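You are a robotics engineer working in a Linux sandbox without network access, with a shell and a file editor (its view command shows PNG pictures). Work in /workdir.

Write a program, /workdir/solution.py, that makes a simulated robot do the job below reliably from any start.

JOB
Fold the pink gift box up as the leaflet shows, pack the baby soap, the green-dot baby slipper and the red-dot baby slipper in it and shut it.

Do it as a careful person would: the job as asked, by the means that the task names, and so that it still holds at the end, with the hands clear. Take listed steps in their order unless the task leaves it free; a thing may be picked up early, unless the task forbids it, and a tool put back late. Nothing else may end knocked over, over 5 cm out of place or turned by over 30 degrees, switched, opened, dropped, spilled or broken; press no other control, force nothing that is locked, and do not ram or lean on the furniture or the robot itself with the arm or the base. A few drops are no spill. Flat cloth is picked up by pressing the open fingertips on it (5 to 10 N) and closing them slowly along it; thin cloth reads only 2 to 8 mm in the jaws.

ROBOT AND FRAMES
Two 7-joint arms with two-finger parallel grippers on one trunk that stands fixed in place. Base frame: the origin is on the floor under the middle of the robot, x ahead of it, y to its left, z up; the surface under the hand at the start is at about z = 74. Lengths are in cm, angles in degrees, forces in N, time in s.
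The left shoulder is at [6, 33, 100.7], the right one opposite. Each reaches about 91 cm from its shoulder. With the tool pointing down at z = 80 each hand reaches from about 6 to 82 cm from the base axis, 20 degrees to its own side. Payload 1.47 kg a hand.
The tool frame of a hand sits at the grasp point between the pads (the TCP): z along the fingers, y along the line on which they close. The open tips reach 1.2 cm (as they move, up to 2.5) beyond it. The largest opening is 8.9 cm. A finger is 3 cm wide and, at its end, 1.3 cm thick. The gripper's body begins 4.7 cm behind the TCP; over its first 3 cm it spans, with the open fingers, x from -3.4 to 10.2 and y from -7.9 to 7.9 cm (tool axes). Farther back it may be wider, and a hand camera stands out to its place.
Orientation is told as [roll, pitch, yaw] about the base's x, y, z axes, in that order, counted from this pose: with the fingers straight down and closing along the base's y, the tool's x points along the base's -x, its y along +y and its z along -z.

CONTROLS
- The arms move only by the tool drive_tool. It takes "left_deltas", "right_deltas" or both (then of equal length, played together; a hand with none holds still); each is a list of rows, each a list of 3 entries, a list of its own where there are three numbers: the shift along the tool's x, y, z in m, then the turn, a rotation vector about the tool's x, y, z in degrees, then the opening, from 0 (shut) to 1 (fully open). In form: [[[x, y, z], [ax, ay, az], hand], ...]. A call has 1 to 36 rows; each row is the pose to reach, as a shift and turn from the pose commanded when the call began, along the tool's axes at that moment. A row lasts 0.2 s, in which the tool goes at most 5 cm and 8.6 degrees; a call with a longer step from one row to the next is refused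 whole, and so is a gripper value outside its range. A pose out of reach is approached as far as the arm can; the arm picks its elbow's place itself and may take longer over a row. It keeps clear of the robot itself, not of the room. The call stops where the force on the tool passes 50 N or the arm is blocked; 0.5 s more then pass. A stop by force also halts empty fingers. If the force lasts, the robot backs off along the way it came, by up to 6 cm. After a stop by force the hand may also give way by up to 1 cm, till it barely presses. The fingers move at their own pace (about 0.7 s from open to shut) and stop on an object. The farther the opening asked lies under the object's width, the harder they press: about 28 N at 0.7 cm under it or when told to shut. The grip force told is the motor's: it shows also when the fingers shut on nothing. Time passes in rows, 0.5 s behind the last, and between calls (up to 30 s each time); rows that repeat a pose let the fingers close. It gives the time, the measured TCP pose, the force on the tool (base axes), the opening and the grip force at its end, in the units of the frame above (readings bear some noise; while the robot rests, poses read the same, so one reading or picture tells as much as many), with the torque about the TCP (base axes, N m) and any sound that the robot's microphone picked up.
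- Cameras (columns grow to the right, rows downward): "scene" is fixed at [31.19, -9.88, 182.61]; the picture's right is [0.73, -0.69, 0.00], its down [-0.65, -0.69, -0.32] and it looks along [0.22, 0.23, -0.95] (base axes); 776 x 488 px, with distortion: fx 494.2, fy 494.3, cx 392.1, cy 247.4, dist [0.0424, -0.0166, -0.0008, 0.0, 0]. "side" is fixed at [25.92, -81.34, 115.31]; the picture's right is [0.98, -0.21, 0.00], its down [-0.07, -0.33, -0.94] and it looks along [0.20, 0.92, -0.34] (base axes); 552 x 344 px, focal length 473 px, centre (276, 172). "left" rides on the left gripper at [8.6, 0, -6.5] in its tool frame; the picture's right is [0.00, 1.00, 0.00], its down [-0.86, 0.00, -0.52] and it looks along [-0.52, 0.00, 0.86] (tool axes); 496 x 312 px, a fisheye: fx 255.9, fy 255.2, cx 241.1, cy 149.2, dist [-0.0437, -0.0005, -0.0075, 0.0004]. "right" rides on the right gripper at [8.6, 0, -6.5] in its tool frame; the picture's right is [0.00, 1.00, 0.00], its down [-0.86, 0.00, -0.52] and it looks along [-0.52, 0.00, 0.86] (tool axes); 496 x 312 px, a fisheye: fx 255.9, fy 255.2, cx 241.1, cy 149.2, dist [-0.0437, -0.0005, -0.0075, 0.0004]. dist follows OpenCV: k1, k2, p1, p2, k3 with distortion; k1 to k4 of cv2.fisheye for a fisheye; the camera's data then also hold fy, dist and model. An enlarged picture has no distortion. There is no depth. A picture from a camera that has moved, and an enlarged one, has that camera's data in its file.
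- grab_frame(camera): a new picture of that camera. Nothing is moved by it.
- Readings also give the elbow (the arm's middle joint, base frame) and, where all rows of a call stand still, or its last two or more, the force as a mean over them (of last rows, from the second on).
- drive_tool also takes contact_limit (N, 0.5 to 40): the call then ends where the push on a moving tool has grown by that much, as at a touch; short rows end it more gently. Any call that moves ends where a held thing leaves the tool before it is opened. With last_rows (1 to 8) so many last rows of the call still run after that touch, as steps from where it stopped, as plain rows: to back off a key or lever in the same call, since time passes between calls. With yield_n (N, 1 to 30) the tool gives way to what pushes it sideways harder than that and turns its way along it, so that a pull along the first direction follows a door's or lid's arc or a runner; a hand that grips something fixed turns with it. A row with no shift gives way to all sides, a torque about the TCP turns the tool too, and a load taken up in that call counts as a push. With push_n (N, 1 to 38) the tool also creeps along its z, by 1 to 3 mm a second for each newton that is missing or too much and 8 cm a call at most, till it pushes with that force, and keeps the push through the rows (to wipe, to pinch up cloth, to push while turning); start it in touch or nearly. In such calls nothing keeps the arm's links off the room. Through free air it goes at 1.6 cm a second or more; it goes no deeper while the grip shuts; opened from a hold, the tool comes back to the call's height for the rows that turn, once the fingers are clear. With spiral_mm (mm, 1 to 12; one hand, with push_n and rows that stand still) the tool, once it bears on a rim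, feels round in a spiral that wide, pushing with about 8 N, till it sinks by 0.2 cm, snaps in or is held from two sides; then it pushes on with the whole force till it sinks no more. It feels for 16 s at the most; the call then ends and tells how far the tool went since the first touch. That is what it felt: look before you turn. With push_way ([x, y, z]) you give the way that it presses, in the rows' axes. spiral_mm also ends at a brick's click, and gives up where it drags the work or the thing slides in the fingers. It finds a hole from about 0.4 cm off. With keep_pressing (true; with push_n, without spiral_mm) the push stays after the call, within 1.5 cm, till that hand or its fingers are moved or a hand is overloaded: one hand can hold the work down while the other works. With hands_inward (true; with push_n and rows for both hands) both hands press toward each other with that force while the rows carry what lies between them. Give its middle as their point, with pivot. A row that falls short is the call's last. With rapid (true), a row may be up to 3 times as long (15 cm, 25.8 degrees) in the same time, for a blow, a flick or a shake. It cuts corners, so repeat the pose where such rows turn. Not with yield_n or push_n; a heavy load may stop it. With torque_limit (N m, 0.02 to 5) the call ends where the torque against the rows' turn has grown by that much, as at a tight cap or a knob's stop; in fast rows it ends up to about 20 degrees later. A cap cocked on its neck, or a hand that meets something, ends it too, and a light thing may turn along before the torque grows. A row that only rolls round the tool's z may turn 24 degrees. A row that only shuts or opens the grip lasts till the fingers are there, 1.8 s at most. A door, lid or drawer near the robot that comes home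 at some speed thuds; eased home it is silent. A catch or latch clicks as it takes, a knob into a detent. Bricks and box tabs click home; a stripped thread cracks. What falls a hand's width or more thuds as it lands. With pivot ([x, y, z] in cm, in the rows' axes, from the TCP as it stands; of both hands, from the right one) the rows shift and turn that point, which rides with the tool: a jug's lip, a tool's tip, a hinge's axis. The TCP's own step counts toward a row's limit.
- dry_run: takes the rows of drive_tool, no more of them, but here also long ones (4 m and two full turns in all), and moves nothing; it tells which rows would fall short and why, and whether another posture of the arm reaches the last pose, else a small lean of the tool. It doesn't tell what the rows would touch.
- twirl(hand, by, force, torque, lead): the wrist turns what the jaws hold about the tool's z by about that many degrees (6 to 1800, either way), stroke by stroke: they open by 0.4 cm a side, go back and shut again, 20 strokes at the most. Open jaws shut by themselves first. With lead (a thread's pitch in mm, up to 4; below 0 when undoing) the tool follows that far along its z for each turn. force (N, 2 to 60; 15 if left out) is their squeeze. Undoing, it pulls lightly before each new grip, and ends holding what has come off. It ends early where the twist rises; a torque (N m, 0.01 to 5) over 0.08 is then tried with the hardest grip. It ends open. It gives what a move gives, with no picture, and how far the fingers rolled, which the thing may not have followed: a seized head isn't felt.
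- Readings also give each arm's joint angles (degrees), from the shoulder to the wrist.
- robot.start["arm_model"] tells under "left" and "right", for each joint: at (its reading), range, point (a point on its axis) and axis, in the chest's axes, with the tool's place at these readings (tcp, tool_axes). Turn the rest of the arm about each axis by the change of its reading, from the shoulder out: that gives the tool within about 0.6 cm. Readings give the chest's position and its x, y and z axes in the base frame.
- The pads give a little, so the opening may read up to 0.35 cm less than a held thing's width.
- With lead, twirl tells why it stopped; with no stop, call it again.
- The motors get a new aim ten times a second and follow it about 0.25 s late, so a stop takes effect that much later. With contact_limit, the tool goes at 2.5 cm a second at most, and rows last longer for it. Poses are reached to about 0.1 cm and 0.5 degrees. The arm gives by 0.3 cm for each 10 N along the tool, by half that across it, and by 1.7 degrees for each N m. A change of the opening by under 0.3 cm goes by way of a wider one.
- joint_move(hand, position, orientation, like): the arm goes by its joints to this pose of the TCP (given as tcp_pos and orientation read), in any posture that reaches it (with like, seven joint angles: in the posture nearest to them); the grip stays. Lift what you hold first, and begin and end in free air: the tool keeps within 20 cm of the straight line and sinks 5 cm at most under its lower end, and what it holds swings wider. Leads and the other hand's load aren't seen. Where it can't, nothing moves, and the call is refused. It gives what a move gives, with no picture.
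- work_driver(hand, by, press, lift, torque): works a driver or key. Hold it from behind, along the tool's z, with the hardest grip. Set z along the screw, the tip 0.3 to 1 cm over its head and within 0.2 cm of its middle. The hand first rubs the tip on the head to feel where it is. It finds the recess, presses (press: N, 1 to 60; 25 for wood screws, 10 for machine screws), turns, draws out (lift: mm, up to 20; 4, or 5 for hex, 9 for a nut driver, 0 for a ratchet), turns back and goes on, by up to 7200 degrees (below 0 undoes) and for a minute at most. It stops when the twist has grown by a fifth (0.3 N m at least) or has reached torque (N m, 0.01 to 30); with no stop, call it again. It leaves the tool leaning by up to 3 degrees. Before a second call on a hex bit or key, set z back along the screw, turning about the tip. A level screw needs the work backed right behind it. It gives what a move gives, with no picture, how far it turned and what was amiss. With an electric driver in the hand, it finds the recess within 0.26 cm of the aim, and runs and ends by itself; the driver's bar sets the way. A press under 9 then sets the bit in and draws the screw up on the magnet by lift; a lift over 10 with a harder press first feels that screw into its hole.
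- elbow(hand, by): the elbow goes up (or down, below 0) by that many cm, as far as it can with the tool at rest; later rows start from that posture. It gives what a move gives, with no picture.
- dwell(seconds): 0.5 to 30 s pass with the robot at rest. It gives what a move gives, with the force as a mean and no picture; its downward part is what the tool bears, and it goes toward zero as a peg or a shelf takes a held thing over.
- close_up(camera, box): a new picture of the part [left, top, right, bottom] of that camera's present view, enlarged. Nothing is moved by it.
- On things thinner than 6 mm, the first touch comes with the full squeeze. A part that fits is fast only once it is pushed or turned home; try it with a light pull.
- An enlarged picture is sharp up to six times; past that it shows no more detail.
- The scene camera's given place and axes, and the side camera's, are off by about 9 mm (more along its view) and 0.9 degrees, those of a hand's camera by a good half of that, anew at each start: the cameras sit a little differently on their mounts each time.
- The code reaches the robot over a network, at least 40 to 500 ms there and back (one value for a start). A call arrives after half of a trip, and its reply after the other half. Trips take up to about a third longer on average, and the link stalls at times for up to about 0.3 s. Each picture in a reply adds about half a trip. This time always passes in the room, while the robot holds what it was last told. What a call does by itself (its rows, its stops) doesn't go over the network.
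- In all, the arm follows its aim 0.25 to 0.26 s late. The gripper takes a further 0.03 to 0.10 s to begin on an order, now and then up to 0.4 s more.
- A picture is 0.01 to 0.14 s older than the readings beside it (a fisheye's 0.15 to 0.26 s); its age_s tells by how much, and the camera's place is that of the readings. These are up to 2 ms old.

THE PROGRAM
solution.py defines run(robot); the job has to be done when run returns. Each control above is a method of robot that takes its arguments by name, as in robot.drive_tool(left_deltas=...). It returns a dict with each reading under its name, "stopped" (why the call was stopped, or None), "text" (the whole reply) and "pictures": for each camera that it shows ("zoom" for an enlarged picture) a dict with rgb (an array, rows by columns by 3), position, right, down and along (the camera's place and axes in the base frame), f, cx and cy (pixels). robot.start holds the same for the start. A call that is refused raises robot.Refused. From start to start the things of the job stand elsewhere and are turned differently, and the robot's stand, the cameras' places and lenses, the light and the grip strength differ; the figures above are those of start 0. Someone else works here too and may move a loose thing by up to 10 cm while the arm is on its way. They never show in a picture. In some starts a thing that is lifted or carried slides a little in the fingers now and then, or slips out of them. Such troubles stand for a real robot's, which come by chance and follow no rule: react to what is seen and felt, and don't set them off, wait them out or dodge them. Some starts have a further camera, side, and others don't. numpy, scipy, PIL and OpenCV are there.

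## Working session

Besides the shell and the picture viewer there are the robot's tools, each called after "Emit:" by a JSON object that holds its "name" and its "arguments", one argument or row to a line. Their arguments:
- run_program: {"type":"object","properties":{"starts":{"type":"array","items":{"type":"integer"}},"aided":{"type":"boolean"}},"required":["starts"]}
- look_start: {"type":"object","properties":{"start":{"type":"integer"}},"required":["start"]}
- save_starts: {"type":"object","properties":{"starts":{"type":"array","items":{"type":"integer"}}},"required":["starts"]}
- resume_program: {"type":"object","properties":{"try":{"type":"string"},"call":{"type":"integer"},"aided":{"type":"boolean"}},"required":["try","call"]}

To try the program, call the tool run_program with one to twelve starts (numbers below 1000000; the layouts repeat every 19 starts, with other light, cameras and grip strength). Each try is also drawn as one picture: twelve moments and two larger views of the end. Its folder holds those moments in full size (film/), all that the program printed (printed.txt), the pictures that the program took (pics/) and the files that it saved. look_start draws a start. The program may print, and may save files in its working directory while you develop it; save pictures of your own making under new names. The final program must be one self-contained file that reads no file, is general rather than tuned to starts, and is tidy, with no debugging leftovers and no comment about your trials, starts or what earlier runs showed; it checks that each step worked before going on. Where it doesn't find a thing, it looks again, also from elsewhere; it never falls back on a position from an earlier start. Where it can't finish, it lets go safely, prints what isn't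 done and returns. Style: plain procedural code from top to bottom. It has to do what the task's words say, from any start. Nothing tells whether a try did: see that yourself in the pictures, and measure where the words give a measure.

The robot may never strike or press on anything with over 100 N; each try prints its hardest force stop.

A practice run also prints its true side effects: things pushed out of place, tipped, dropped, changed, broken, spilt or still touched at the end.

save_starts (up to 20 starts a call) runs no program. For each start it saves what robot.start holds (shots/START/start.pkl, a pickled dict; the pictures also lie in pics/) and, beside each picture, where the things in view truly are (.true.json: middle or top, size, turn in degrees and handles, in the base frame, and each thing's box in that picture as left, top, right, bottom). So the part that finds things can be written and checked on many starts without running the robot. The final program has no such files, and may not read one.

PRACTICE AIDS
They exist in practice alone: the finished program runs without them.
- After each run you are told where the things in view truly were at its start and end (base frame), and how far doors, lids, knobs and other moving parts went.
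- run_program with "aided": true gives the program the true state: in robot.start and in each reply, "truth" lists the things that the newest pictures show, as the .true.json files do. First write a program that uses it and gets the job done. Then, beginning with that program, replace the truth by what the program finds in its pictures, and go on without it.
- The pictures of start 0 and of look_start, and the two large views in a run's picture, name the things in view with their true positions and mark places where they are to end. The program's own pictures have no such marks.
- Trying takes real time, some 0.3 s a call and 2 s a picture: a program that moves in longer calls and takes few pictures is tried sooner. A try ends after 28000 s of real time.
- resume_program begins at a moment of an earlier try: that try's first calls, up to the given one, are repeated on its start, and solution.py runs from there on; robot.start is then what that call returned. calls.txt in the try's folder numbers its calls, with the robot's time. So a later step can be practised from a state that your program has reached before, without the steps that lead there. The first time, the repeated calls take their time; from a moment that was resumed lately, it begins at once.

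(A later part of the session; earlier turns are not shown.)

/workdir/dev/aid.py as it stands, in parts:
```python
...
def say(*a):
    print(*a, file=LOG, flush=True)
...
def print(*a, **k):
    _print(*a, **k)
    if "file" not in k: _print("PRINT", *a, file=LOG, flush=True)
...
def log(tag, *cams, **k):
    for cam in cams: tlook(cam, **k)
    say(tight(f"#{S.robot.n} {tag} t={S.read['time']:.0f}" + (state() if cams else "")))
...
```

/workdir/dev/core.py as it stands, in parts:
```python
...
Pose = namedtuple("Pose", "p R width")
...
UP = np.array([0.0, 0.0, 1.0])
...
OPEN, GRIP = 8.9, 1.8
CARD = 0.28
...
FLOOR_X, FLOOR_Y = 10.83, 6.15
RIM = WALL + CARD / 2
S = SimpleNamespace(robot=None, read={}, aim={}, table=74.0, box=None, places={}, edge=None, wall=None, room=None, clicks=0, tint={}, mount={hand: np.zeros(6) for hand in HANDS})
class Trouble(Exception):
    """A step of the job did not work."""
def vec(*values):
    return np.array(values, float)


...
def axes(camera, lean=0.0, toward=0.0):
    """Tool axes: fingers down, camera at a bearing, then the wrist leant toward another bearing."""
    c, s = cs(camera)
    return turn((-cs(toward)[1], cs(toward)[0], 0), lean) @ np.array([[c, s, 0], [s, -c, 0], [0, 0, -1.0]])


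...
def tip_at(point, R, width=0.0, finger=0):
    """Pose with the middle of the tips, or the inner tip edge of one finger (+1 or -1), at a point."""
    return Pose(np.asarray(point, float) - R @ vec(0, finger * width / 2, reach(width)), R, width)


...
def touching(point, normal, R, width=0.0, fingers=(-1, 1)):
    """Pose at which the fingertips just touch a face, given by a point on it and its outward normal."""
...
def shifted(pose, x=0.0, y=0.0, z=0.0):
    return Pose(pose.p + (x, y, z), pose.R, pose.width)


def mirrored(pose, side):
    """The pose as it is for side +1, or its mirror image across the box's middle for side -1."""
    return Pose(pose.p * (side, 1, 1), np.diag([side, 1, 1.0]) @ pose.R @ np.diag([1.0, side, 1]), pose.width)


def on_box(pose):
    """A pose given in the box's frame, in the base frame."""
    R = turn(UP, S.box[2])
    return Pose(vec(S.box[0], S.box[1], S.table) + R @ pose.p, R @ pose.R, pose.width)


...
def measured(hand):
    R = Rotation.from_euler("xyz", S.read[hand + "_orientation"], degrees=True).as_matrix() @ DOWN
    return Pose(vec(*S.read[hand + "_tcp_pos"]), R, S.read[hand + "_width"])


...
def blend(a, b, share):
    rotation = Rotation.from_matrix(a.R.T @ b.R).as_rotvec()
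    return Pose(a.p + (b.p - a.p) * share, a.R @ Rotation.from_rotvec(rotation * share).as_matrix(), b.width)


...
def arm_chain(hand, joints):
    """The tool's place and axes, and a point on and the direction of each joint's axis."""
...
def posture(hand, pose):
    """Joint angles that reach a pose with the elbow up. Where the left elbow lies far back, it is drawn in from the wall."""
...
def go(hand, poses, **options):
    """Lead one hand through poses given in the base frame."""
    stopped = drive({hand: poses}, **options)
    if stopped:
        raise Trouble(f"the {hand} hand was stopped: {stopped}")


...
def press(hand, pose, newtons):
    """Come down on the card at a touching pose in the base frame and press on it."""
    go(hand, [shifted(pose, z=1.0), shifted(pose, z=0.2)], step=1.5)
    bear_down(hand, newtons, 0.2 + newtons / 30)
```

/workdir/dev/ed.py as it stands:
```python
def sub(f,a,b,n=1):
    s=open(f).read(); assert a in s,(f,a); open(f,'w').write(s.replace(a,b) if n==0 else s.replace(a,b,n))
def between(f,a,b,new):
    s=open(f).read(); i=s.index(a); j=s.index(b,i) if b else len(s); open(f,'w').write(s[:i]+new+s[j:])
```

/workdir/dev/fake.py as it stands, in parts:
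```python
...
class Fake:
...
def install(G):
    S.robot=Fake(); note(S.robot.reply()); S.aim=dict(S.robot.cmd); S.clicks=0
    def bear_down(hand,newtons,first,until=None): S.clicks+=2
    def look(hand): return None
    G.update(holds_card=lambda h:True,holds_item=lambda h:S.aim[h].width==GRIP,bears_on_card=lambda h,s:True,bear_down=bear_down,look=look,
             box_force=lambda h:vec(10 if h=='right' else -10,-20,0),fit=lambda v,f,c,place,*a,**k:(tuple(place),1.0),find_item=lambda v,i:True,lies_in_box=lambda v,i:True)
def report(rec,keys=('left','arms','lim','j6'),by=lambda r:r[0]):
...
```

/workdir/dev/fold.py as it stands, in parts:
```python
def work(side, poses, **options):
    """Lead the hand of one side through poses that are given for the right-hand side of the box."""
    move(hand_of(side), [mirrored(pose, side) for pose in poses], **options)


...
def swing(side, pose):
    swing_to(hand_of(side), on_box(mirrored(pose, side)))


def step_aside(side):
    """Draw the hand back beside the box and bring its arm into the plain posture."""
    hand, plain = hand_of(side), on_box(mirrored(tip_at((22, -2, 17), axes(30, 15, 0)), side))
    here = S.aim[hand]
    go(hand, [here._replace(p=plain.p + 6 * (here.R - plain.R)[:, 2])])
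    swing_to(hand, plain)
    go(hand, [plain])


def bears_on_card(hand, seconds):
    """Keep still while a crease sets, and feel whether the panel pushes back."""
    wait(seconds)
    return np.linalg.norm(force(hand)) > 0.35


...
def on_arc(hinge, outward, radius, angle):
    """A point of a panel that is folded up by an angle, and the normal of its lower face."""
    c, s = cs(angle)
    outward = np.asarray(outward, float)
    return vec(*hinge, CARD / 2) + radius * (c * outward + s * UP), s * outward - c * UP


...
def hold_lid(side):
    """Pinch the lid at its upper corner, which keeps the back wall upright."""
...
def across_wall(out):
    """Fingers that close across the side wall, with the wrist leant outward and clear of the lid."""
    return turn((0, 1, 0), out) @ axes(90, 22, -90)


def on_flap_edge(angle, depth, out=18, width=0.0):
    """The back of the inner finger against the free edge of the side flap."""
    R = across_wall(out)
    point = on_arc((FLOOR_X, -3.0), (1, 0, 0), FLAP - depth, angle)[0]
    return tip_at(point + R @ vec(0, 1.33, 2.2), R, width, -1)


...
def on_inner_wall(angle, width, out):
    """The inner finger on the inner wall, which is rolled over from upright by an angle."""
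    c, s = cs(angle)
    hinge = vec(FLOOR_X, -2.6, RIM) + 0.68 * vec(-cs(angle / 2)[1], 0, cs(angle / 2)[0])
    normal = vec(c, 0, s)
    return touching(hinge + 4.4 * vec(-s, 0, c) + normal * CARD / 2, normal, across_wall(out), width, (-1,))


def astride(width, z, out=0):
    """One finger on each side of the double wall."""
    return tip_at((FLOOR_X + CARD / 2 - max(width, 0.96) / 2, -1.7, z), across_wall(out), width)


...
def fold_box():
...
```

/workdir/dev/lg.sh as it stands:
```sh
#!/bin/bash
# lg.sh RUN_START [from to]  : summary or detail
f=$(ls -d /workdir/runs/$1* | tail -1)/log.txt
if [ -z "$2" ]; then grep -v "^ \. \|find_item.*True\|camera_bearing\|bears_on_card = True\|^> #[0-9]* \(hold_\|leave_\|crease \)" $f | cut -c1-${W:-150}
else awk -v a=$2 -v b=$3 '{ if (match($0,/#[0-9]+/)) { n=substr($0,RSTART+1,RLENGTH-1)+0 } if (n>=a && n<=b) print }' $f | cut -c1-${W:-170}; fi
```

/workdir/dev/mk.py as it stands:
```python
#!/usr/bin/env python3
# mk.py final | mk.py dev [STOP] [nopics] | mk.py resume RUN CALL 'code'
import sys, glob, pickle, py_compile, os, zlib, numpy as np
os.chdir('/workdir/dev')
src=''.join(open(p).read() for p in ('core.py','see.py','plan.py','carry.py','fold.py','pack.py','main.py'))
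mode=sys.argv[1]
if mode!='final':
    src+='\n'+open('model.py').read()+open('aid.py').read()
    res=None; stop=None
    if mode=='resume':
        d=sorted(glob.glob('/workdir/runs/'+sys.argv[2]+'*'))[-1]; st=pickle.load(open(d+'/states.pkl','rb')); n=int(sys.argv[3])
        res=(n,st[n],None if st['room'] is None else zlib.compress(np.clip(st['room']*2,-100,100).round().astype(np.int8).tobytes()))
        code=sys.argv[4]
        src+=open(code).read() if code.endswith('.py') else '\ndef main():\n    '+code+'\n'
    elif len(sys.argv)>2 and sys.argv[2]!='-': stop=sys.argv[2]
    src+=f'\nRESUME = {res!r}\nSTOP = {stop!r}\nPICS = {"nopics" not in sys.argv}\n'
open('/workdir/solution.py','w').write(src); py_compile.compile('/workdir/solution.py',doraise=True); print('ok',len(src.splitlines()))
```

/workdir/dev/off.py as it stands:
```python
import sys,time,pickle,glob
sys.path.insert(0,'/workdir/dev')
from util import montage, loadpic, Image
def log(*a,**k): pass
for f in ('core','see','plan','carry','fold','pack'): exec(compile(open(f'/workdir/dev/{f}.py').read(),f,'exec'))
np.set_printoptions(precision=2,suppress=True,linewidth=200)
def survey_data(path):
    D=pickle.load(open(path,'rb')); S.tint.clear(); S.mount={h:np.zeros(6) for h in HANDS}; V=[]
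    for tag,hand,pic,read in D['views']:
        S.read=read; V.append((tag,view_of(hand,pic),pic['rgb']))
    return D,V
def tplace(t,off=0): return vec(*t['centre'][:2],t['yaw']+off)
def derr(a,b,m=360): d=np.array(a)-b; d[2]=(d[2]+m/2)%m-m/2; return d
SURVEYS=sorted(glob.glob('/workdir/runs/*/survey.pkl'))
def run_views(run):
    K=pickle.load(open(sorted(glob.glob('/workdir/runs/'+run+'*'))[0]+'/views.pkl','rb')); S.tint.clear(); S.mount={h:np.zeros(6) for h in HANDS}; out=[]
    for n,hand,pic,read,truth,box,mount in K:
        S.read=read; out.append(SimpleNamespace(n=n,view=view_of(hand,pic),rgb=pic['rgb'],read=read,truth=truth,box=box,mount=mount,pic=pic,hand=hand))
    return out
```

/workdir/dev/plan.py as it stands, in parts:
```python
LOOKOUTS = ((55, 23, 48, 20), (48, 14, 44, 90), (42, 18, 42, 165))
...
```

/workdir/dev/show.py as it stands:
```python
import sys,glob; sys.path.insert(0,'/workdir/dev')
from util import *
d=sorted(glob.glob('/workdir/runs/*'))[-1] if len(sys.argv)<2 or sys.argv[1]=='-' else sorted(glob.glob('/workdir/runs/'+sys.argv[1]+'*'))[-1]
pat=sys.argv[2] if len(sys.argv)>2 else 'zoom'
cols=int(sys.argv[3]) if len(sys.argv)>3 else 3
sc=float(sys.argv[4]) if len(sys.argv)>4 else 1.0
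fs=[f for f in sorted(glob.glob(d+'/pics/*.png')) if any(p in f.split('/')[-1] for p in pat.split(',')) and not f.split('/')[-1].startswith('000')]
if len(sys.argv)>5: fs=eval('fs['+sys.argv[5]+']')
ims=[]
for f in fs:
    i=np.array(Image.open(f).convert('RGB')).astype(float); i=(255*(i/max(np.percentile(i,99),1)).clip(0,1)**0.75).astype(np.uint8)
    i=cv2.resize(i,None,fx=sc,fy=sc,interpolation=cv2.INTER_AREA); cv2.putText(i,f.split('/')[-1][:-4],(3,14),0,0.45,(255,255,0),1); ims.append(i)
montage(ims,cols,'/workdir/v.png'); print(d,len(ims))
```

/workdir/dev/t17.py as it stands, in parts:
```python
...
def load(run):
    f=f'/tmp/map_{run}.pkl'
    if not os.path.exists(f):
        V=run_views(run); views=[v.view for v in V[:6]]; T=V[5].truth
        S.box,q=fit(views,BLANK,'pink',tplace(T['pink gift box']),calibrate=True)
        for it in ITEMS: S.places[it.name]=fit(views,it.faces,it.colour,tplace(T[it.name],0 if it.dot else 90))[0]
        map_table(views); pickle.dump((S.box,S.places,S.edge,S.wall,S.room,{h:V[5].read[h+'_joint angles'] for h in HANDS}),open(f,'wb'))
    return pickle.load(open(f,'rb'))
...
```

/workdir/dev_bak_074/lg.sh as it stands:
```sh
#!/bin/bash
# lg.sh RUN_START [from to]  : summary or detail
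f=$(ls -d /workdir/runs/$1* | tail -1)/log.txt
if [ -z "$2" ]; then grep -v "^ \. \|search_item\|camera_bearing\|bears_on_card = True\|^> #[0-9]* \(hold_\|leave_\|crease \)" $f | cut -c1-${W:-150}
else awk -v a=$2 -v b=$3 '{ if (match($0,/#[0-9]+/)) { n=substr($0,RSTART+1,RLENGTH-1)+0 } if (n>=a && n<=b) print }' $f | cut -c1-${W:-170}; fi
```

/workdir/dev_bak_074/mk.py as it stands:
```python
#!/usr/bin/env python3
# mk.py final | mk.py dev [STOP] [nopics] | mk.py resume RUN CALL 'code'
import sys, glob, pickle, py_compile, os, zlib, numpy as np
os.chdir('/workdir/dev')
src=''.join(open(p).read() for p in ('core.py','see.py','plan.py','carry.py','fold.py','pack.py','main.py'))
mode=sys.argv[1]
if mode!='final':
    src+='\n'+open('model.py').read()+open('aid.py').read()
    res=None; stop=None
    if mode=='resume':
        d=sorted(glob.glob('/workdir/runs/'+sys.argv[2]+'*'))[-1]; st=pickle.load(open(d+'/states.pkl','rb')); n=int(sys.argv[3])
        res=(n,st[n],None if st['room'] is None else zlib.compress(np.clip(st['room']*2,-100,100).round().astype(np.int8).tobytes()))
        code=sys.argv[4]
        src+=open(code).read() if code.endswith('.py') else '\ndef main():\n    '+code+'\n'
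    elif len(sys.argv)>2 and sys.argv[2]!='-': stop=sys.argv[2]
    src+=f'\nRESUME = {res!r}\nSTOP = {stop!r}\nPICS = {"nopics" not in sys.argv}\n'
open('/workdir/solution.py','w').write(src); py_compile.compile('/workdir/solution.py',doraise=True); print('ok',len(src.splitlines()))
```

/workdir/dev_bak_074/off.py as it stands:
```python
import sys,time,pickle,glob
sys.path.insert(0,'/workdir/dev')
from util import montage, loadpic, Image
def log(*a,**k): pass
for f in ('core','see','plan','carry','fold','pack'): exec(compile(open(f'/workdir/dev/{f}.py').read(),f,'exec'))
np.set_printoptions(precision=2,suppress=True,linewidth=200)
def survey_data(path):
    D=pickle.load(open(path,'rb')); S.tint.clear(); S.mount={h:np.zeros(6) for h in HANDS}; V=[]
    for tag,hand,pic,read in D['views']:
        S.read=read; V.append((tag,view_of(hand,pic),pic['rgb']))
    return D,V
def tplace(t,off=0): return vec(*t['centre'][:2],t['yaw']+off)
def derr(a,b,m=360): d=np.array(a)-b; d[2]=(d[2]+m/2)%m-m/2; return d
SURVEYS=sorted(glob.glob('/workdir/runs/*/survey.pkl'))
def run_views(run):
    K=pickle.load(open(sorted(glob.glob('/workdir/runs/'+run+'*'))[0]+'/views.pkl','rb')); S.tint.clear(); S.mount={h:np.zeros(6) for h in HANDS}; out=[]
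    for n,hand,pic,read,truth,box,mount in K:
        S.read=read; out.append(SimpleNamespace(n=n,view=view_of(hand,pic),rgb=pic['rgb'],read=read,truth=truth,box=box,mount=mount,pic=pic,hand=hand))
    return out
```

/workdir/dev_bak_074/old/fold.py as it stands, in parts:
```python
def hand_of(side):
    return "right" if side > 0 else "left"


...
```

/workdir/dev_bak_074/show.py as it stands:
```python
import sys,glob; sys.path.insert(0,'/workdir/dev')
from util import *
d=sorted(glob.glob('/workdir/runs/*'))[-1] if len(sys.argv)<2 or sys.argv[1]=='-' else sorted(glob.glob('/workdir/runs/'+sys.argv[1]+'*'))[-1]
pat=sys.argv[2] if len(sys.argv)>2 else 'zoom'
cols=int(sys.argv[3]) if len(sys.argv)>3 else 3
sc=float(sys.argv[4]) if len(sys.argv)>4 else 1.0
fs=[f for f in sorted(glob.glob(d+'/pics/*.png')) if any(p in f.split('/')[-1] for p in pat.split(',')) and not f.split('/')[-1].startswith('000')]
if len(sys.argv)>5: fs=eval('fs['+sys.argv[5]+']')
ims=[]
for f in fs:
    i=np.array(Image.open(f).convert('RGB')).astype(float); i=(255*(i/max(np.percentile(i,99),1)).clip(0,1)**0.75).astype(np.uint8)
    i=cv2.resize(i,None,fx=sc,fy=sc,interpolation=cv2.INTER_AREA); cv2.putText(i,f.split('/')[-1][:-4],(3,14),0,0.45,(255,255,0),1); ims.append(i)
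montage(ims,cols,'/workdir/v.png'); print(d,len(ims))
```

```bash
cd /workdir/dev; python3 - <<'E'
from ed import *
between('fold.py','def roll_side(side):','def fold_box():','''def behind_wall(angle, width=OPEN, out=25, radius=5.3):
    """The outer finger behind the outer wall, which stands at an angle."""
    point, normal = on_arc((FLOOR_X, -1.9), (1, 0, 0), radius, angle)
    return tip_at(point + normal * CARD / 2, across_wall(out), width, 1)


def bend_inner_wall(side):
    """Swing the straight side flap upright and bend its inner wall over the ears."""
    swing(side, shifted(on_flap_edge(40, -1.5), x=2, z=8))
    work(side, [shifted(on_flap_edge(40, -1.5), x=1, z=6), on_flap_edge(40, -1.0)])
    work(side, [on_flap_edge(*stage) for stage in ((46, 0.4), (55, 0.6, 18, 1), (65, 0.7, 15, 3), (78, 0.7, 10, 5), (92, 0.7, 10, 7.2))], step=0.8)
    work(side, [on_inner_wall(*stage) for stage in ((30, 7.2, 10), (65, 7.2, 10), (90, 7.2, 10), (105, 6.6, 10), (120, 5.9, 8), (135, 4.8, 5))], step=0.7)


def catch_side(side):
    """Feel whether the bent flap has sprung back. If so, push it upright and bring the inner finger onto its inner wall."""
    way = [shifted(behind_wall(28), x=0.3 + 0.45 * z, z=z) for z in (11, 6, 0)] + [behind_wall(angle) for angle in (35, 50, 65, 76)]
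    swing(side, way[0])
    work(side, way[1:3], step=2)
    work(side, way[3:], step=0.6)
    if not bears_on_card(hand_of(side), 1):
        work(side, [way[-2], shifted(way[-2], x=4, z=9), way[0]], step=2)
        step_aside(side)
        return False
    work(side, [behind_wall(91, *stage) for stage in ((OPEN,), (8,), (7,), (6,), (5.2,), (5.2, 15, 5), (5.2, 8, 4))], step=0.4)
    return True


def lock_side(side, clicks):
    """Squeeze the inner wall upright, low down, and press its tabs into the slots."""
    hand, top = hand_of(side), touching((10.25, -3.0, RIM + 0.27), UP, across_wall(0))
    work(side, [astride(5.2, 3.4, 3), astride(5.2, 2.6)], step=0.5)
    work(side, [astride(width, np.interp(width, (1, 2.4, 3.6, 5.2), (1.6, 1.72, 1.87, 2.5))) for width in np.linspace(4.8, 0, 13)], rest=4)
    if 0.45 < S.read[hand + "_width"] < 1.4:
        bear_down(hand, 36, 0.8, lambda: S.clicks >= clicks)
        eased = blend(S.aim[hand], measured(hand), 0.9)
        go(hand, [eased._replace(width=width) for width in (0, 1.8)], step=0.6, rest=4)
        work(side, [astride(0, z)._replace(width=3.5) for z in (2.2, 8.5)] + [shifted(top, z=1.6)], step=2, rest=2)
        press(hand, on_box(mirrored(top, side)), 21)
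        if S.clicks < clicks:
            bear_down(hand, 34, 0.3, lambda: S.clicks >= clicks)
        work(side, [shifted(top, z=2), shifted(top, x=5, z=4)])
    else:
        work(side, [astride(OPEN, 3)] * 5 + [astride(OPEN, 11), shifted(astride(OPEN, 11), x=9)], step=2)
    work(side, [tip_at((23, -1, 11), axes(90))])
    step_aside(side)


def roll_side(side):
    """Roll the side flap over the ears into a double wall that stands by itself."""
    clicks = S.clicks + 2
    bend_inner_wall(side)
    for _ in range(3):
        lock_side(side, clicks)
        if S.clicks >= clicks or not catch_side(side):
            return
    raise Trouble("the tabs of an inner wall did not click into their slots")


''')
E
sed -n '/^def lock_side/,/^def fold_box/p' fold.py | tail -16; cat ed.py
cat > t32.py <<'E'
from fake import *
import off
G=vars(off)
for st in ((47,4.5,-90),(47,9.5,-90),(47,-1,-90),(45,0,-90)):
  for side in (1,-1):
    install(G); S.box=st; S.wall=st[1]+49.5
    step_aside(1); step_aside(-1); hold_lid(-side); n=len(S.robot.rec)
    off.catch_side(side); S.robot.w[hand_of(side)]=0.9; off.lock_side(side,2)
    o=report(S.robot.rec[n:])
    print(st,side,' | '.join(f"{k[:22]} wall {S.wall-v['left'][0]:.1f} arms {v['arms'][0]:.1f} lim {v['lim'][0]:.0f}{v['lim'][1]} fast {S.robot.fast.get(k,0):.0f}" for k,v in o.items() if 'step_aside' not in k))
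E
python3 t32.py
```

```text
    work(side, [tip_at((23, -1, 11), axes(90))])
    step_aside(side)


def roll_side(side):
    """Roll the side flap over the ears into a double wall that stands by itself."""
    clicks = S.clicks + 2
    bend_inner_wall(side)
    for _ in range(3):
        lock_side(side, clicks)
        if S.clicks >= clicks or not catch_side(side):
            return
    raise Trouble("the tabs of an inner wall did not click into their slots")


def fold_box():
def sub(f,a,b,n=1):
    s=open(f).read(); assert a in s,(f,a); open(f,'w').write(s.replace(a,b) if n==0 else s.replace(a,b,n))
def between(f,a,b,new):
    s=open(f).read(); i=s.index(a); j=s.index(b,i) if b else len(s); open(f,'w').write(s[:i]+new+s[j:])
(47, 4.5, -90) 1 swing_to<swing<catch_s wall 54.0 arms 23.9 lim 26r4 fast 0 | catch_side wall 54.0 arms 14.3 lim 27r4 fast 42 | lock_side wall 54.0 arms 10.5 lim 33r4 fast 10
(47, 4.5, -90) -1 swing_to<swing<catch_s wall 8.7 arms 23.8 lim 25l4 fast 0 | catch_side wall 10.5 arms 14.3 lim 24l4 fast 34 | lock_side wall 0.7 arms 10.5 lim 28l4 fast 15
(47, 9.5, -90) 1 swing_to<swing<catch_s wall 59.0 arms 23.9 lim 30r4 fast 0 | catch_side wall 59.0 arms 14.3 lim 31r4 fast 38 | lock_side wall 59.0 arms 10.5 lim 39r4 fast 15
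(47, 9.5, -90) -1 swing_to<swing<catch_s wall 11.3 arms 23.9 lim 25l4 fast 0 | catch_side wall 14.8 arms 14.3 lim 22l4 fast 63 | lock_side wall 13.1 arms 10.5 lim 21l4 fast 14
(47, -1, -90) 1 swing_to<swing<catch_s wall 48.5 arms 23.9 lim 24r4 fast 0 | catch_side wall 48.5 arms 14.3 lim 24r4 fast 39 | lock_side wall 48.5 arms 10.5 lim 27r1 fast 11
(47, -1, -90) -1 swing_to<swing<catch_s wall 3.0 arms 23.7 lim 26l4 fast 0 | catch_side wall 3.8 arms 14.3 lim 26l4 fast 45 | lock_side wall 6.0 arms 10.5 lim 27l1 fast 10
(45, 0, -90) 1 swing_to<swing<catch_s wall 49.5 arms 23.9 lim 20r4 fast 0 | catch_side wall 49.5 arms 14.3 lim 21r4 fast 51 | lock_side wall 49.5 arms 10.5 lim 24r1 fast 10
(45, 0, -90) -1 swing_to<swing<catch_s wall 5.0 arms 23.7 lim 22l4 fast 0 | catch_side wall 5.9 arms 14.3 lim 23l4 fast 56 | lock_side wall 8.2 arms 10.5 lim 20l1 fast 10
```

```bash
cd /workdir/dev; cat > t33.py <<'E'
from fake import *
import off
G=vars(off)
for st in ((47,4.5,-90),(47,9.5,-90),(47,-1,-90)):
  for side in (1,-1):
    install(G); S.box=st; h=hand_of(side)
    for out in (5,12,18,25):
        print(st[1],side,out,[tuple(posture(h,on_box(mirrored(p,side)))[4:6].round().astype(int).tolist()) for p in [shifted(behind_wall(28,OPEN,out),x=5,z=11)]+[behind_wall(a,OPEN,out) for a in (28,60,91)]+[behind_wall(91,5.2,out)]])
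E
python3 t33.py
```

```text
4.5 1 5 [(-19, 20), (-58, 6), (-47, 10), (-42, 13), (-42, 13)]
4.5 1 12 [(-2, 14), (8, -7), (-42, 0), (-38, 3), (-37, 3)]
4.5 1 18 [(18, 11), (-13, -13), (-2, -8), (0, -5), (4, -6)]
4.5 1 25 [(45, 11), (119, 5), (107, 2), (100, 0), (102, 1)]
4.5 -1 5 [(5, 18), (-74, 0), (-52, 4), (-47, 7), (-42, 6)]
4.5 -1 12 [(27, 18), (-17, -11), (1, -6), (-21, -3), (0, -3)]
4.5 -1 18 [(44, 21), (107, 3), (89, 1), (78, -1), (78, 0)]
4.5 -1 25 [(59, 27), (109, 11), (101, 9), (99, 6), (98, 8)]
9.5 1 5 [(-23, 22), (-51, 10), (-42, 14), (-38, 17), (-39, 16)]
9.5 1 12 [(-11, 15), (-15, -4), (-40, 4), (-36, 7), (-37, 6)]
9.5 1 18 [(8, 10), (11, -10), (-2, -5), (-7, -3), (-6, -3)]
9.5 1 25 [(39, 8), (-23, -18), (-23, -13), (-13, -10), (-22, -11)]
9.5 -1 5 [(20, 19), (28, -8), (-49, 0), (-45, 3), (-35, 3)]
9.5 -1 12 [(38, 22), (-48, -12), (68, -2), (42, -3), (44, -1)]
9.5 -1 18 [(50, 27), (101, 7), (88, 5), (82, 3), (79, 4)]
9.5 -1 25 [(60, 35), (101, 15), (94, 13), (94, 10), (91, 12)]
-1 1 5 [(-12, 18), (-68, 3), (-51, 6), (-46, 9), (-43, 9)]
-1 1 12 [(8, 15), (6, -10), (-25, -4), (-35, 0), (-27, -1)]
-1 1 18 [(26, 14), (-32, -15), (86, -2), (65, -4), (71, -2)]
-1 1 25 [(47, 17), (114, 9), (105, 6), (102, 3), (101, 5)]
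-1 -1 5 [(-13, 18), (-64, 4), (-50, 8), (-45, 11), (-43, 10)]
-1 -1 12 [(9, 15), (12, -9), (-36, -2), (-37, 1), (-33, 0)]
-1 -1 18 [(31, 14), (-27, -14), (82, -3), (2, -6), (62, -4)]
-1 -1 25 [(53, 17), (116, 7), (106, 4), (102, 2), (102, 3)]
```

```bash
cd /workdir/dev; python3 - <<'E'
from ed import *
sub('fold.py',"def behind_wall(angle, width=OPEN, out=25, radius=5.3):","def behind_wall(angle, width=OPEN, out=20, radius=5.4):")
sub('fold.py',"shifted(behind_wall(28), x=0.3 + 0.45 * z, z=z)","shifted(behind_wall(28), x=0.6 + 0.36 * z, z=z)")
sub('fold.py',"(5.2, 15, 5), (5.2, 8, 4)","(5.2, 14, 5), (5.2, 8, 4)")
E
cat > x1.py <<'E'
def main():
    side=1; hand='right'; clicks=S.clicks+2
    L=lambda t:log(t,'side',P=(11,0,5),half=9)
    work(side, [astride(5.2, 3.4, 3), astride(5.2, 2.6)], step=0.5)
    work(side, [astride(width, np.interp(width, (1, 2.4, 3.6, 5.2), (1.6, 1.72, 1.87, 2.5))) for width in np.linspace(4.8, 2, 8)], rest=4)
    L('squeezed')
    work(side, [astride(OPEN, 3)] * 5 + [astride(OPEN, 11), shifted(astride(OPEN, 11), x=9)], step=2)
    work(side, [tip_at((23, -1, 11), axes(90))])
    step_aside(side)
    L('sprung')
    _w=globals()['work']
    def w(*a,**k):
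        _w(*a,**k); L('w')
    globals()['work']=w
    say('caught',catch_side(side))
    globals()['work']=_w
    lock_side(side,clicks)
    L('locked')
    say('caught',catch_side(side))
    L('end')
E
python3 mk.py resume 079_start136 230 x1.py
```

```text
ok 1458
```

Emit:
{"name": "resume_program", "arguments": {
  "try": "079_start136",
  "call": 230,
  "aided": true
}}

```text
start 136: the program ran to its end; ended at 618 s after 41 calls; force stops 0; side effects: gift lid is still touched; gift left dust is still touched; picture: runs/081_start136/film.png
truly, at the start (base frame, cm): pink gift box middle [51.9, -2.0, 74.1], turned 124.0 degrees; baby soap middle [72.6, 30.2, 75.2], turned 13.0 degrees; pink gift box inside top [51.6, -2.2, 74.3], turned 124.0 degrees; green-dot baby slipper middle [55.2, 37.7, 75.6], turned 163.0 degrees; red-dot baby slipper middle [52.5, -24.6, 75.6], turned 83.0 degrees; pink gift box right inner wall middle [40.3, 15.0, 74.1], turned to 0.0 degrees (shut 90.0, open 0.0); pink gift box back wall middle [44.3, -7.2, 74.1], turned to -0.0 degrees (shut 90.0, open 0.0); pink gift box lid middle [36.8, -12.3, 74.1], turned to -0.0 degrees (shut 90.0, open 0.0); pink gift box right wall top middle [42.1, 12.3, 74.1], turned to 0.0 degrees (shut 90.0, open 0.0); pink gift box left lid wing middle [43.5, -22.2, 74.1], turned to 0.0 degrees (shut 90.0, open 0.0); pink gift box left back ear middle [51.9, -18.0, 74.1], turned to 0.0 degrees (shut 90.0, open 0.0); pink gift box right front ear middle [51.9, 14.1, 74.1], turned to -0.0 degrees (shut 90.0, open 0.0); pink gift box right outer wall middle [44.0, 9.5, 74.1], turned to 0.0 degrees (shut 90.0, open 0.0); pink gift box tuck flap middle [29.7, -17.2, 74.1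], turned to -0.0 degrees (shut 90.0, open 0.0); pink gift box left outer wall middle [59.7, -13.5, 74.1], turned to 0.0 degrees (shut 90.0, open 0.0); pink gift box left wall top middle [61.7, -16.3, 74.1], turned to 0.0 degrees (shut 90.0, open 0.0)
truly, at the end (base frame, cm): pink gift box middle [46.4, 9.3, 74.2], turned -90.0 degrees; baby soap middle [72.6, 30.2, 75.2], turned 13.0 degrees; pink gift box inside top [46.8, 9.3, 74.3], turned -90.0 degrees; green-dot baby slipper middle [56.3, 41.0, 75.6], turned -121.0 degrees; red-dot baby slipper middle [52.5, -24.6, 75.6], turned 83.0 degrees; pink gift box left lid wing middle [52.9, 21.2, 86.3], turned to 0.1 degrees (shut 90.0, open 0.0); pink gift box lid middle [52.9, 9.3, 86.2], turned to 3.1 degrees (shut 90.0, open 0.0); pink gift box tuck flap middle [52.9, 9.3, 94.9], turned to 0.2 degrees (shut 90.0, open 0.0); pink gift box left back ear middle [50.0, 20.1, 77.2], turned to 83.3 degrees (shut 90.0, open 0.0); pink gift box left inner wall middle [46.4, 27.0, 81.1], turned to 1.2 degrees (shut 90.0, open 0.0); pink gift box left wall top middle [46.4, 24.7, 78.7], turned to 1.1 degrees (shut 90.0, open 0.0); pink gift box right lid wing middle [53.0, -2.7, 86.4], turned to -1.1 degrees (shut 90.0, open 0.0); pink gift box left outer wall middle [46.4, 22.3, 76.3], turned to 44.5 degrees (shut 90.0, open 0.0); pink gift box back wall middle [52.7, 9.3, 77.2], turned to 86.9 degrees (shut 90.0, open 0.0); pink gift box left front ear middle [42.7, 20.2, 77.3], turned to 81.0 degrees (shut 90.0, open 0.0); pink gift box right wall top middle [46.4, -1.2, 80.3], turned to 82.8 degrees (shut 90.0, open 0.0)
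truly, parts that move: pink gift box right inner wall turns from 90 (shut) to 0 (open) degrees: 0 at the start, 0 to 110.5 on the way, 96.5 at the end; pink gift box back wall turns from 90 (shut) to 0 (open) degrees: -0 at the start, -0 to 89.9 on the way, 86.9 at the end; pink gift box lid turns from 90 (shut) to 0 (open) degrees: -0 at the start, -0 to 4.1 on the way, 3.1 at the end; pink gift box right wall top turns from 90 (shut) to 0 (open) degrees: 0 at the start, 0 to 84.1 on the way, 82.8 at the end; pink gift box left lid wing turns from 90 (shut) to 0 (open) degrees: 0 at the start, 0 to 1 on the way, 0.1 at the end; pink gift box left back ear turns from 90 (shut) to 0 (open) degrees: 0 at the start, 0 to 86.3 on the way, 83.3 at the end; pink gift box right front ear turns from 90 (shut) to 0 (open) degrees: -0 at the start, -0 to 90.2 on the way, 89.5 at the end; pink gift box right outer wall turns from 90 (shut) to 0 (open) degrees: 0 at the start, 0 to 90.4 on the way, 89.5 at the end
```

```bash
cd /workdir/dev; W=150 ./lg.sh 081_start136 0 999; python3 show.py 081 zoom 4 0.6
```

```text
 . #231 drive t=557 R[8.44 -1.75 2.68] F[3.1 -0.8 3. ] w5.24 j[60 20 -17 131 -35 18 77]
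 . #232 drive t=560 R[9.9 -1.65 1.85] F[1.7 0.1 4.5] w2.21 j[60 19 -18 133 -36 15 78]
#234 squeezed t=560 box[-0. -0.2 0.1] 0/0 back=90 front=85 Lbear=86 Lfear=82 Louter=46 Rbear=90 Rfear=90 Rinner=82 Router=90 Rtop=84
 . #235 drive t=564 R[15.59 -1.76 11.01] F[-0.8 0.6 0.4] w8.87 j[53 1 -16 140 -33 24 66]
 . #236 drive t=565 R[23. -1. 10.88] F[-0.5 -0.2 -0.2] w0.01 j[46 2 -20 131 2 47 24]
 . #237 drive t=566 R[24.3 -2.16 16.55] F[-1. -0.1 -0.1] w0.01 j[45 -6 -20 129 -2 56 27]
 . #238 joint t=568 R[22.01 -1.99 17.04] F[-0.6 0.7 0. ] w0.01 j[26 -8 -4 133 18 50 71]
 . #239 drive t=568 R[22.01 -1.99 17.03] F[0.4 0.2 0.1] w0.01 j[26 -8 -4 133 18 50 70]
#240 sprung t=568 box[0.2 -0.7 0.2] 0/0 back=86 front=85 Lbear=82 Lfear=81 Louter=45 lid=4 Rbear=84 Rfear=82 Rinner=41 Router=50 Rtop=46
 . #241 joint t=570 R[15.67 -1.46 13.99] F[0.3 0.3 -0.5] w0.01 j[36 -8 0 150 16 9 24]
 . #242 drive t=572 R[11.96 -1.94 4.07] F[0.8 0.2 -0.2] w8.85 j[19 18 28 143 49 -13 -4]
#243 w t=572 box[0.2 -0.7 0.2] 0/0 back=86 front=84 Lbear=82 Lfear=81 Louter=45 lid=4 Rbear=83 Rfear=82 Rinner=42 Router=50 Rtop=47
 . #244 drive t=575 R[8.06 -1.9 6.94] F[0.6 -0.1 -0.4] w8.85 j[60 15 -10 138 50 -3 4]
#245 w t=575 box[0.2 -0.7 0.2] 0/0 back=86 front=82 Lbear=82 Lfear=81 Louter=45 lid=4 Rbear=88 Rfear=87 Rinner=41 Router=78 Rtop=46
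 . #246 dwell t=577 L[-7.71 5.9 14.07] F[-0.8 -0.3 5.2] w0.28 j[-4 13 1 123 58 64 51] R[8.06 -1.91 6.95] F[0.6 -0.1 -0.6] w8.85 j[60 15 -10 138 50 -3 
 #246 bears_on_card right = True
 . #247 drive t=581 R[8.28 -1.82 4.61] F[2.2 1. 1. ] w5.19 j[96 24 -47 136 28 8 28]
#248 w t=581 box[-0.1 -0.6 0.1] -1/0 back=87 front=83 Lbear=82 Lfear=81 Louter=45 lid=3 Rbear=90 Rfear=90 Rinner=54 Router=90 Rtop=62
caught True
 . #249 drive t=583 R[8.38 -1.67 2.58] F[-0.4 -0.2 0.1] w5.19 j[100 32 -51 132 25 15 32]
 . #250 drive t=587 R[10.54 -1.68 1.8 ] F[1.7 -0.7 5.6] w0.98 j[99 30 -51 135 25 13 31]
 . #251 drive t=588 R[10.52 -1.64 1.62] F[6.9 -5.5 21.2] w0.98 j[99 31 -51 135 25 12 31]
  !! #251 heard click, click
 . #252 drive t=591 R[10.5 -1.64 1.53] F[0.1 0.1 -0. ] w1.79 j[99 31 -50 135 25 12 31]
 . #253 drive t=593 R[10.28 -1.8 8.56] F[-0.4 0.1 -0. ] w0.0 j[115 24 -70 135 16 22 36]
 . #254 drive t=594 R[10.3 -1.71 7.15] F[0.3 -0.7 -0.3] w0.0 j[111 25 -65 135 18 20 35]
 . #255 drive t=595 R[10.16 -1.69 6.92] F[2.8 -4.7 15.3] w0.0 j[110 26 -64 135 18 20 34]
 . #256 drive t=597 R[10.16 -1.69 6.91] F[0.8 -2. 19.4] w0.0 j[110 25 -64 135 19 19 35]
 . #257 drive t=598 R[15.17 -1.67 10.82] F[-0. -0.3 0.4] w0.0 j[130 20 -90 141 13 22 33]
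 . #258 drive t=599 R[23.1 -0.77 11. ] F[-0.9 -0.2 0. ] w0.0 j[100 11 -75 130 14 48 15]
 . #259 drive t=600 R[24.22 -1.9 16.63] F[-1. -0.1 -0.1] w0.0 j[98 -15 -69 128 -16 58 38]
 . #260 joint t=602 R[21.99 -2.02 17. ] F[-0.2 -0.8 -1.3] w0.0 j[25 -8 -4 133 17 50 71]
 . #261 drive t=603 R[21.99 -2.02 17.02] F[-0.2 0.1 0.1] w0.0 j[25 -8 -4 133 17 50 71]
#262 locked t=603 box[0.2 -0.6 0.2] 0/0 back=87 front=84 Lbear=83 Lfear=81 Louter=44 lid=3 Rbear=90 Rfear=90 Rinner=96 Router=90 Rtop=83
 . #263 joint t=605 R[15.57 -1.51 14. ] F[-0.5 0.1 -0.1] w0.0 j[35 -8 0 150 16 9 24]
 . #264 drive t=607 R[12.15 -1.96 4.08] F[-0.2 0.3 1. ] w8.89 j[15 19 32 143 51 -14 -6]
 . #265 drive t=610 R[8.01 -1.91 7.02] F[-0.3 -0.7 -0.8] w8.89 j[64 15 -14 138 52 -2 3]
 . #266 dwell t=611 L[-7.69 5.91 14.07] F[-0. 0.1 5.5] w0.27 j[-4 13 1 123 58 64 51] R[8.01 -1.93 7.02] F[0.2 -0.1 -0. ] w8.89 j[63 15 -13 138 52 -3 3
 #266 bears_on_card right = False
 . #267 drive t=614 R[16.04 -2.01 15.22] F[-0.2 -0.2 0.4] w8.89 j[76 -12 -46 150 -18 10 50]
 . #268 drive t=615 R[21.82 0.67 19.02] F[-0.1 -0.5 0.1] w8.89 j[71 -22 -49 148 -20 19 42]
 . #269 joint t=617 R[22.37 -2.04 18.26] F[0.1 0.3 -0.1] w8.89 j[22 -8 -1 133 18 51 70]
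 . #270 drive t=618 R[22.04 -2.02 16.97] F[-0.1 0.1 -0.1] w0.0 j[22 -7 -1 133 18 51 70]
caught False
#271 end t=618 box[0.2 -0.6 0.2] 0/0 back=87 front=84 Lbear=83 Lfear=81 Louter=44 lid=3 Rbear=90 Rfear=90 Rinner=96 Router=90 Rtop=83
/workdir/runs/081_start136 7
```

View /workdir/v.png

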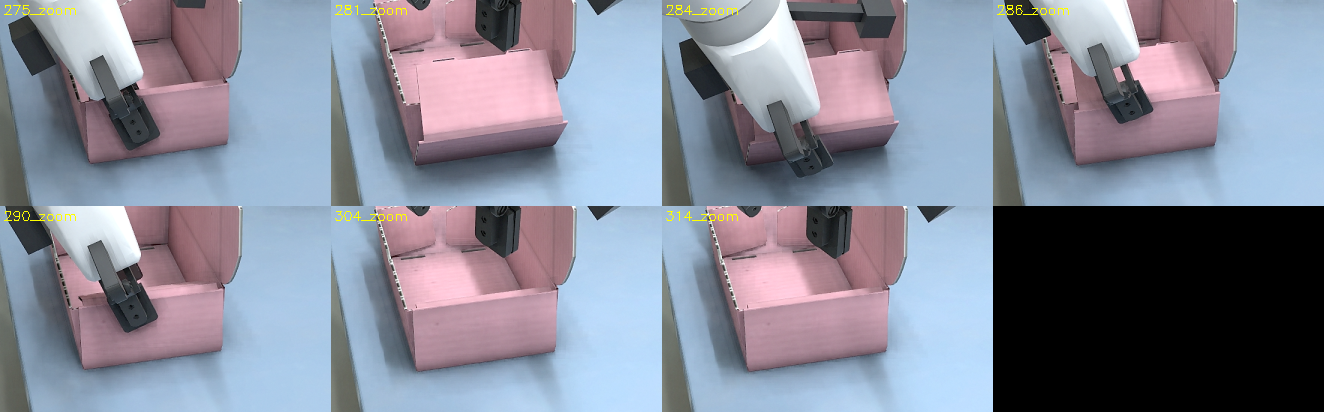

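```bash
cd /workdir/dev; python3 - <<'E'
from ed import *
sub('fold.py',"if not bears_on_card(hand_of(side), 1):","if not bears_on_card(hand_of(side), 3):")
E
cat /workdir/runs/079_start141/calls.txt | cut -c1-300; cat t24.py; grep -l "Refused\|no way" /workdir/runs/*/printed.txt; python3 - <<'E'
import pickle,glob
for f in sorted(glob.glob('/workdir/runs/0[4-7]*/log.txt')):
    L=open(f).read().split('\n')
    l=[x for x in L[:6] if ' R[' in x and 'drive' in x]
    if l and ('#2 ' in l[0] or '#3 ' in l[0]):
        j=l[0].split('j[')[1].strip(']').split()
        if abs(int(j[2]))>25: print(f.split('/')[-2],l[0])
E
```

```text
1 1.5 s drive_tool
2 3.0 s drive_tool
3 5.0 s drive_tool
4 6.6 s drive_tool
from sim import *
S.robot=SimpleNamespace(start={'arm_model':S.model}); S.read={'chest position':[0,0,100.7]}
starts={}
for f in sorted(glob.glob('/workdir/shots/*/start.pkl')):
    r=pickle.load(open(f,'rb')); starts[int(f.split('/')[-2])]=(r['left_joint angles'],r['right_joint angles'])
for d in sorted(glob.glob('/workdir/runs/0[5-9]*')):
    try: st=pickle.load(open(d+'/states.pkl','rb'))
    except Exception: continue
    for n in (0,1):
        if n in st:
            r=pickle.loads(st[n])['read']
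            if r: starts.setdefault(int(d.split('start')[1].split('_')[0]),(r['left_joint angles'],r['right_joint angles'])); break
pickle.dump(starts,open('/tmp/starts.pkl','wb'))
x,y,height,bearing=LOOKOUTS[0]; R=axes(-bearing,25,-bearing+180); goal=Pose(vec(x,y,74+height)-R@vec(8.6,0,-6.5),R,OPEN); jg=posture('left',goal); print(jg,leftmost('left',jg))
def path(a,b): return max(leftmost('left',np.array(a)+(np.array(b)-a)*u)[0] for u in np.linspace(0,1,25))
def elbow_up(j):
    pose=Pose(*arm_chain('left',j)[:2],0); j=np.array(j,float); m=0
    for i in range(200):
        p,R,J=jac('left',j); J[:3]/=100; f=np.linalg.svd(J)[2][-1]
        z=lambda q:arm_chain('left',q)[2][3][2]
        c=max((j+f,j-f),key=z)
        if z(c)<=z(j)+1e-4: break
        j=track('left',c,pose); m=max(m,leftmost('left',j)[0])
    return j,m
for s,(j,jr) in sorted(starts.items(),key=lambda kv:(kv[0]%19,kv[0])):
    l0=leftmost('left',j)[0]; pose=Pose(*arm_chain('left',j)[:2],0); jm=posture('left',pose); ju,m=elbow_up(j)
    print(s%19,s,np.round(j).astype(int),pose.p.round(),f"start {l0:.1f} direct {path(j,jg):.1f} | same {path(j,jm):.1f} {path(jm,jg):.1f} | up {m:.1f} {path(ju,jg):.1f}")
/workdir/runs/002_start3/printed.txt
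/workdir/runs/017_start10/printed.txt
/workdir/runs/079_start141/printed.txt
068_start1  . #2 drive t=3 R[41.05 -21.33 30.84] F[-0.1 0. -0.2] w8.89 j[ 79 -34 -46 122 -24 84 -139]
071_start102  . #2 drive t=3 R[43.91 -14.71 31.61] F[-0. -0.2 0.2] w8.87 j[ 87 -20 -51 112 -16 81 -140]
071_start103  . #2 drive t=3 R[46.18 -21.77 28.74] F[0.4 0.1 -0.6] w8.89 j[ 81 -24 -55 117 -20 78 -147]
071_start110  . #2 drive t=3 R[43.64 -15.37 28.79] F[0.1 0.2 0. ] w8.88 j[ 82 -20 -49 117 -16 77 -141]
071_start96  . #2 drive t=3 R[40.89 -21.66 32.67] F[0.1 0. 0.2] w8.9 j[ 78 -34 -44 119 -23 87 -139]
071_start98  . #2 drive t=3 R[43.52 -15.76 31.11] F[-0.1 0.2 0. ] w8.87 j[ 86 -22 -51 114 -18 81 -140]
071_start99  . #2 drive t=3 R[44.36 -24.15 32.12] F[-0. -0.1 -0.1] w8.86 j[ 94 -42 -56 114 -34 92 -136]
074_start115  . #2 drive t=3 R[42.43 -18.51 26.44] F[0.1 -0.3 -0.1] w8.9 j[ 82 -28 -50 125 -22 75 -139]
074_start117  . #2 drive t=3 R[43.63 -15.46 26.57] F[0. 0.2 -0. ] w8.88 j[ 83 -20 -51 121 -16 73 -141]
074_start121  . #2 drive t=3 R[54.27 -15.72 22.01] F[-0.2 0. -0.1] w8.9 j[-21 11 44 106 -8 66 -154]
074_start123  . #2 drive t=3 R[43.52 -15.78 30.04] F[0.1 -0. 0.2] w8.88 j[ 83 -21 -49 116 -16 79 -141]
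074_start124  . #2 drive t=3 R[55.96 -3.41 27.02] F[0.2 0. 0. ] w8.88 j[ 4 24 35 80 -14 80 -141]
074_start126  . #2 drive t=3 R[42.48 -18.38 25.57] F[0. -0.1 -0.1] w8.89 j[ 82 -28 -50 126 -22 74 -139]
078_start102  . #3 drive t=4 R[43.91 -14.7 31.61] F[0.1 -0.1 -0.1] w8.87 j[ 87 -20 -51 112 -16 81 -140]
078_start117  . #3 drive t=4 R[43.62 -15.47 26.57] F[-0.1 0.1 -0. ] w8.88 j[ 83 -20 -51 121 -16 73 -141]
079_start136  . #2 drive t=3 R[44.13 -13.9 28.86] F[-0. -0.1 -0.1] w8.89 j[ 83 -17 -50 115 -13 76 -142]
079_start137  . #2 drive t=3 R[42.6 -18.12 25.45] F[0.1 -0. -0.2] w8.9 j[ 82 -27 -51 126 -21 73 -139]
079_start141  . #2 drive t=3 R[50.65 -19.6 22.09] F[0. -0. 0.1] w8.85 j[-70 26 96 116 -27 70 -142]
079_start142  . #2 drive t=3 R[43.8 -14.93 28.35] F[0.1 -0.1 -0.1] w8.89 j[ 82 -19 -49 118 -15 76 -142]
079_start144  . #2 drive t=3 R[54.82 -2.51 24.75] F[0.1 0.1 0.2] w8.88 j[ 6 23 33 86 -13 75 -140]
079_start148  . #2 drive t=3 R[44.23 -13.61 26.96] F[-0. -0.2 0.2] w8.88 j[ 64 -12 -34 118 -7 72 -147]
079_start151  . #2 drive t=3 R[50.51 -6.41 27.26] F[0.1 -0.2 0.1] w8.91 j[ 4 9 29 98 -4 74 -146]
```

```bash
cd /workdir/dev; cat > t34.py <<'E'
from sim import *
S.robot=SimpleNamespace(start={'arm_model':S.model}); S.read={'chest position':[0,0,100.7]}
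starts=pickle.load(open('/tmp/starts.pkl','rb'))
for hand,side in (('right',1),('left',-1)):
    x,y,height,bearing=LOOKOUTS[0]; R=axes(side*bearing,25,side*bearing+180); goal=Pose(vec(x,-side*y,74+height)-R@vec(8.6,0,-6.5),R,OPEN); jg=posture(hand,goal); print(hand,jg.round(),goal.p)
    rows=[]
    for s,js in starts.items():
        j=np.array(js[hand=='right'],float); P=np.array([arm_chain(hand,j+(jg-j)*u)[0] for u in np.linspace(0,1,30)])
        a,b=P[0],P[-1]; d=b-a; t=np.clip((P-a)@d/(d@d),0,1); off=np.linalg.norm(P-a-t[:,None]*d,axis=1).max()
        rows.append((round(off,1),round(min(a[2],b[2])-P[:,2].min(),1),s,j.round().tolist()))
    for r in sorted(rows)[-6:]: print(r)
    print('sink',sorted(rows,key=lambda r:r[1])[-3:])
E
python3 t34.py; cat /workdir/runs/002_start3/printed.txt | grep -i "refus\|no way" | cut -c1-200; grep -i "refus\|no way" /workdir/runs/017_start10/printed.txt | cut -c1-200
```

```text
right [  9. -24.  -0. 123.   6.  56. -14.] [ 50.26 -24.73 112.47]
(np.float64(2.4), np.float64(0.0), 1, [79.0, -34.0, -46.0, 122.0, -24.0, 84.0, -139.0])
(np.float64(2.5), np.float64(0.0), 96, [78.0, -34.0, -44.0, 119.0, -23.0, 87.0, -139.0])
(np.float64(5.3), np.float64(5.0), 141, [-70.0, 26.0, 96.0, 116.0, -27.0, 70.0, -142.0])
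(np.float64(5.4), np.float64(0.0), 99, [94.0, -42.0, -56.0, 114.0, -34.0, 92.0, -136.0])
(np.float64(7.2), np.float64(5.5), 42, [-60.0, 37.0, 88.0, 99.0, -38.0, 81.0, -146.0])
(np.float64(7.9), np.float64(5.3), 13, [-49.0, 47.0, 88.0, 94.0, -47.0, 86.0, -138.0])
sink [(np.float64(5.3), np.float64(5.0), 141, [-70.0, 26.0, 96.0, 116.0, -27.0, 70.0, -142.0]), (np.float64(7.9), np.float64(5.3), 13, [-49.0, 47.0, 88.0, 94.0, -47.0, 86.0, -138.0]), (np.float64(7.2), np.float64(5.5), 42, [-60.0, 37.0, 88.0, 99.0, -38.0, 81.0, -146.0])]
left [-19. -26.  22. 123.  20.  59. -24.] [ 50.26  24.73 112.47]
(np.float64(2.9), np.float64(0.0), 98, [75.0, -25.0, -57.0, 119.0, -21.0, 76.0, -154.0])
(np.float64(3.2), np.float64(0.0), 139, [52.0, -38.0, -29.0, 126.0, -17.0, 88.0, -151.0])
(np.float64(3.4), np.float64(0.0), 44, [50.0, -41.0, -29.0, 128.0, -18.0, 89.0, -152.0])
(np.float64(4.2), np.float64(0.0), 17, [62.0, -41.0, -36.0, 128.0, -23.0, 87.0, -145.0])
(np.float64(4.9), np.float64(0.0), 41, [73.0, -36.0, -54.0, 126.0, -29.0, 78.0, -149.0])
(np.float64(11.1), np.float64(0.0), 117, [110.0, -44.0, -82.0, 100.0, -44.0, 89.0, -147.0])
sink [(np.float64(1.0), np.float64(0.0), 148, [28.0, -25.0, -9.0, 127.0, -4.0, 78.0, -160.0]), (np.float64(1.0), np.float64(0.0), 150, [-57.0, -39.0, 37.0, 124.0, 22.0, 89.0, 153.0]), (np.float64(0.9), np.float64(0.0), 151, [-66.0, -30.0, 45.0, 119.0, 21.0, 84.0, 153.0])]
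['Refused', 'start']
Refused: it found no way there; nothing moved
```

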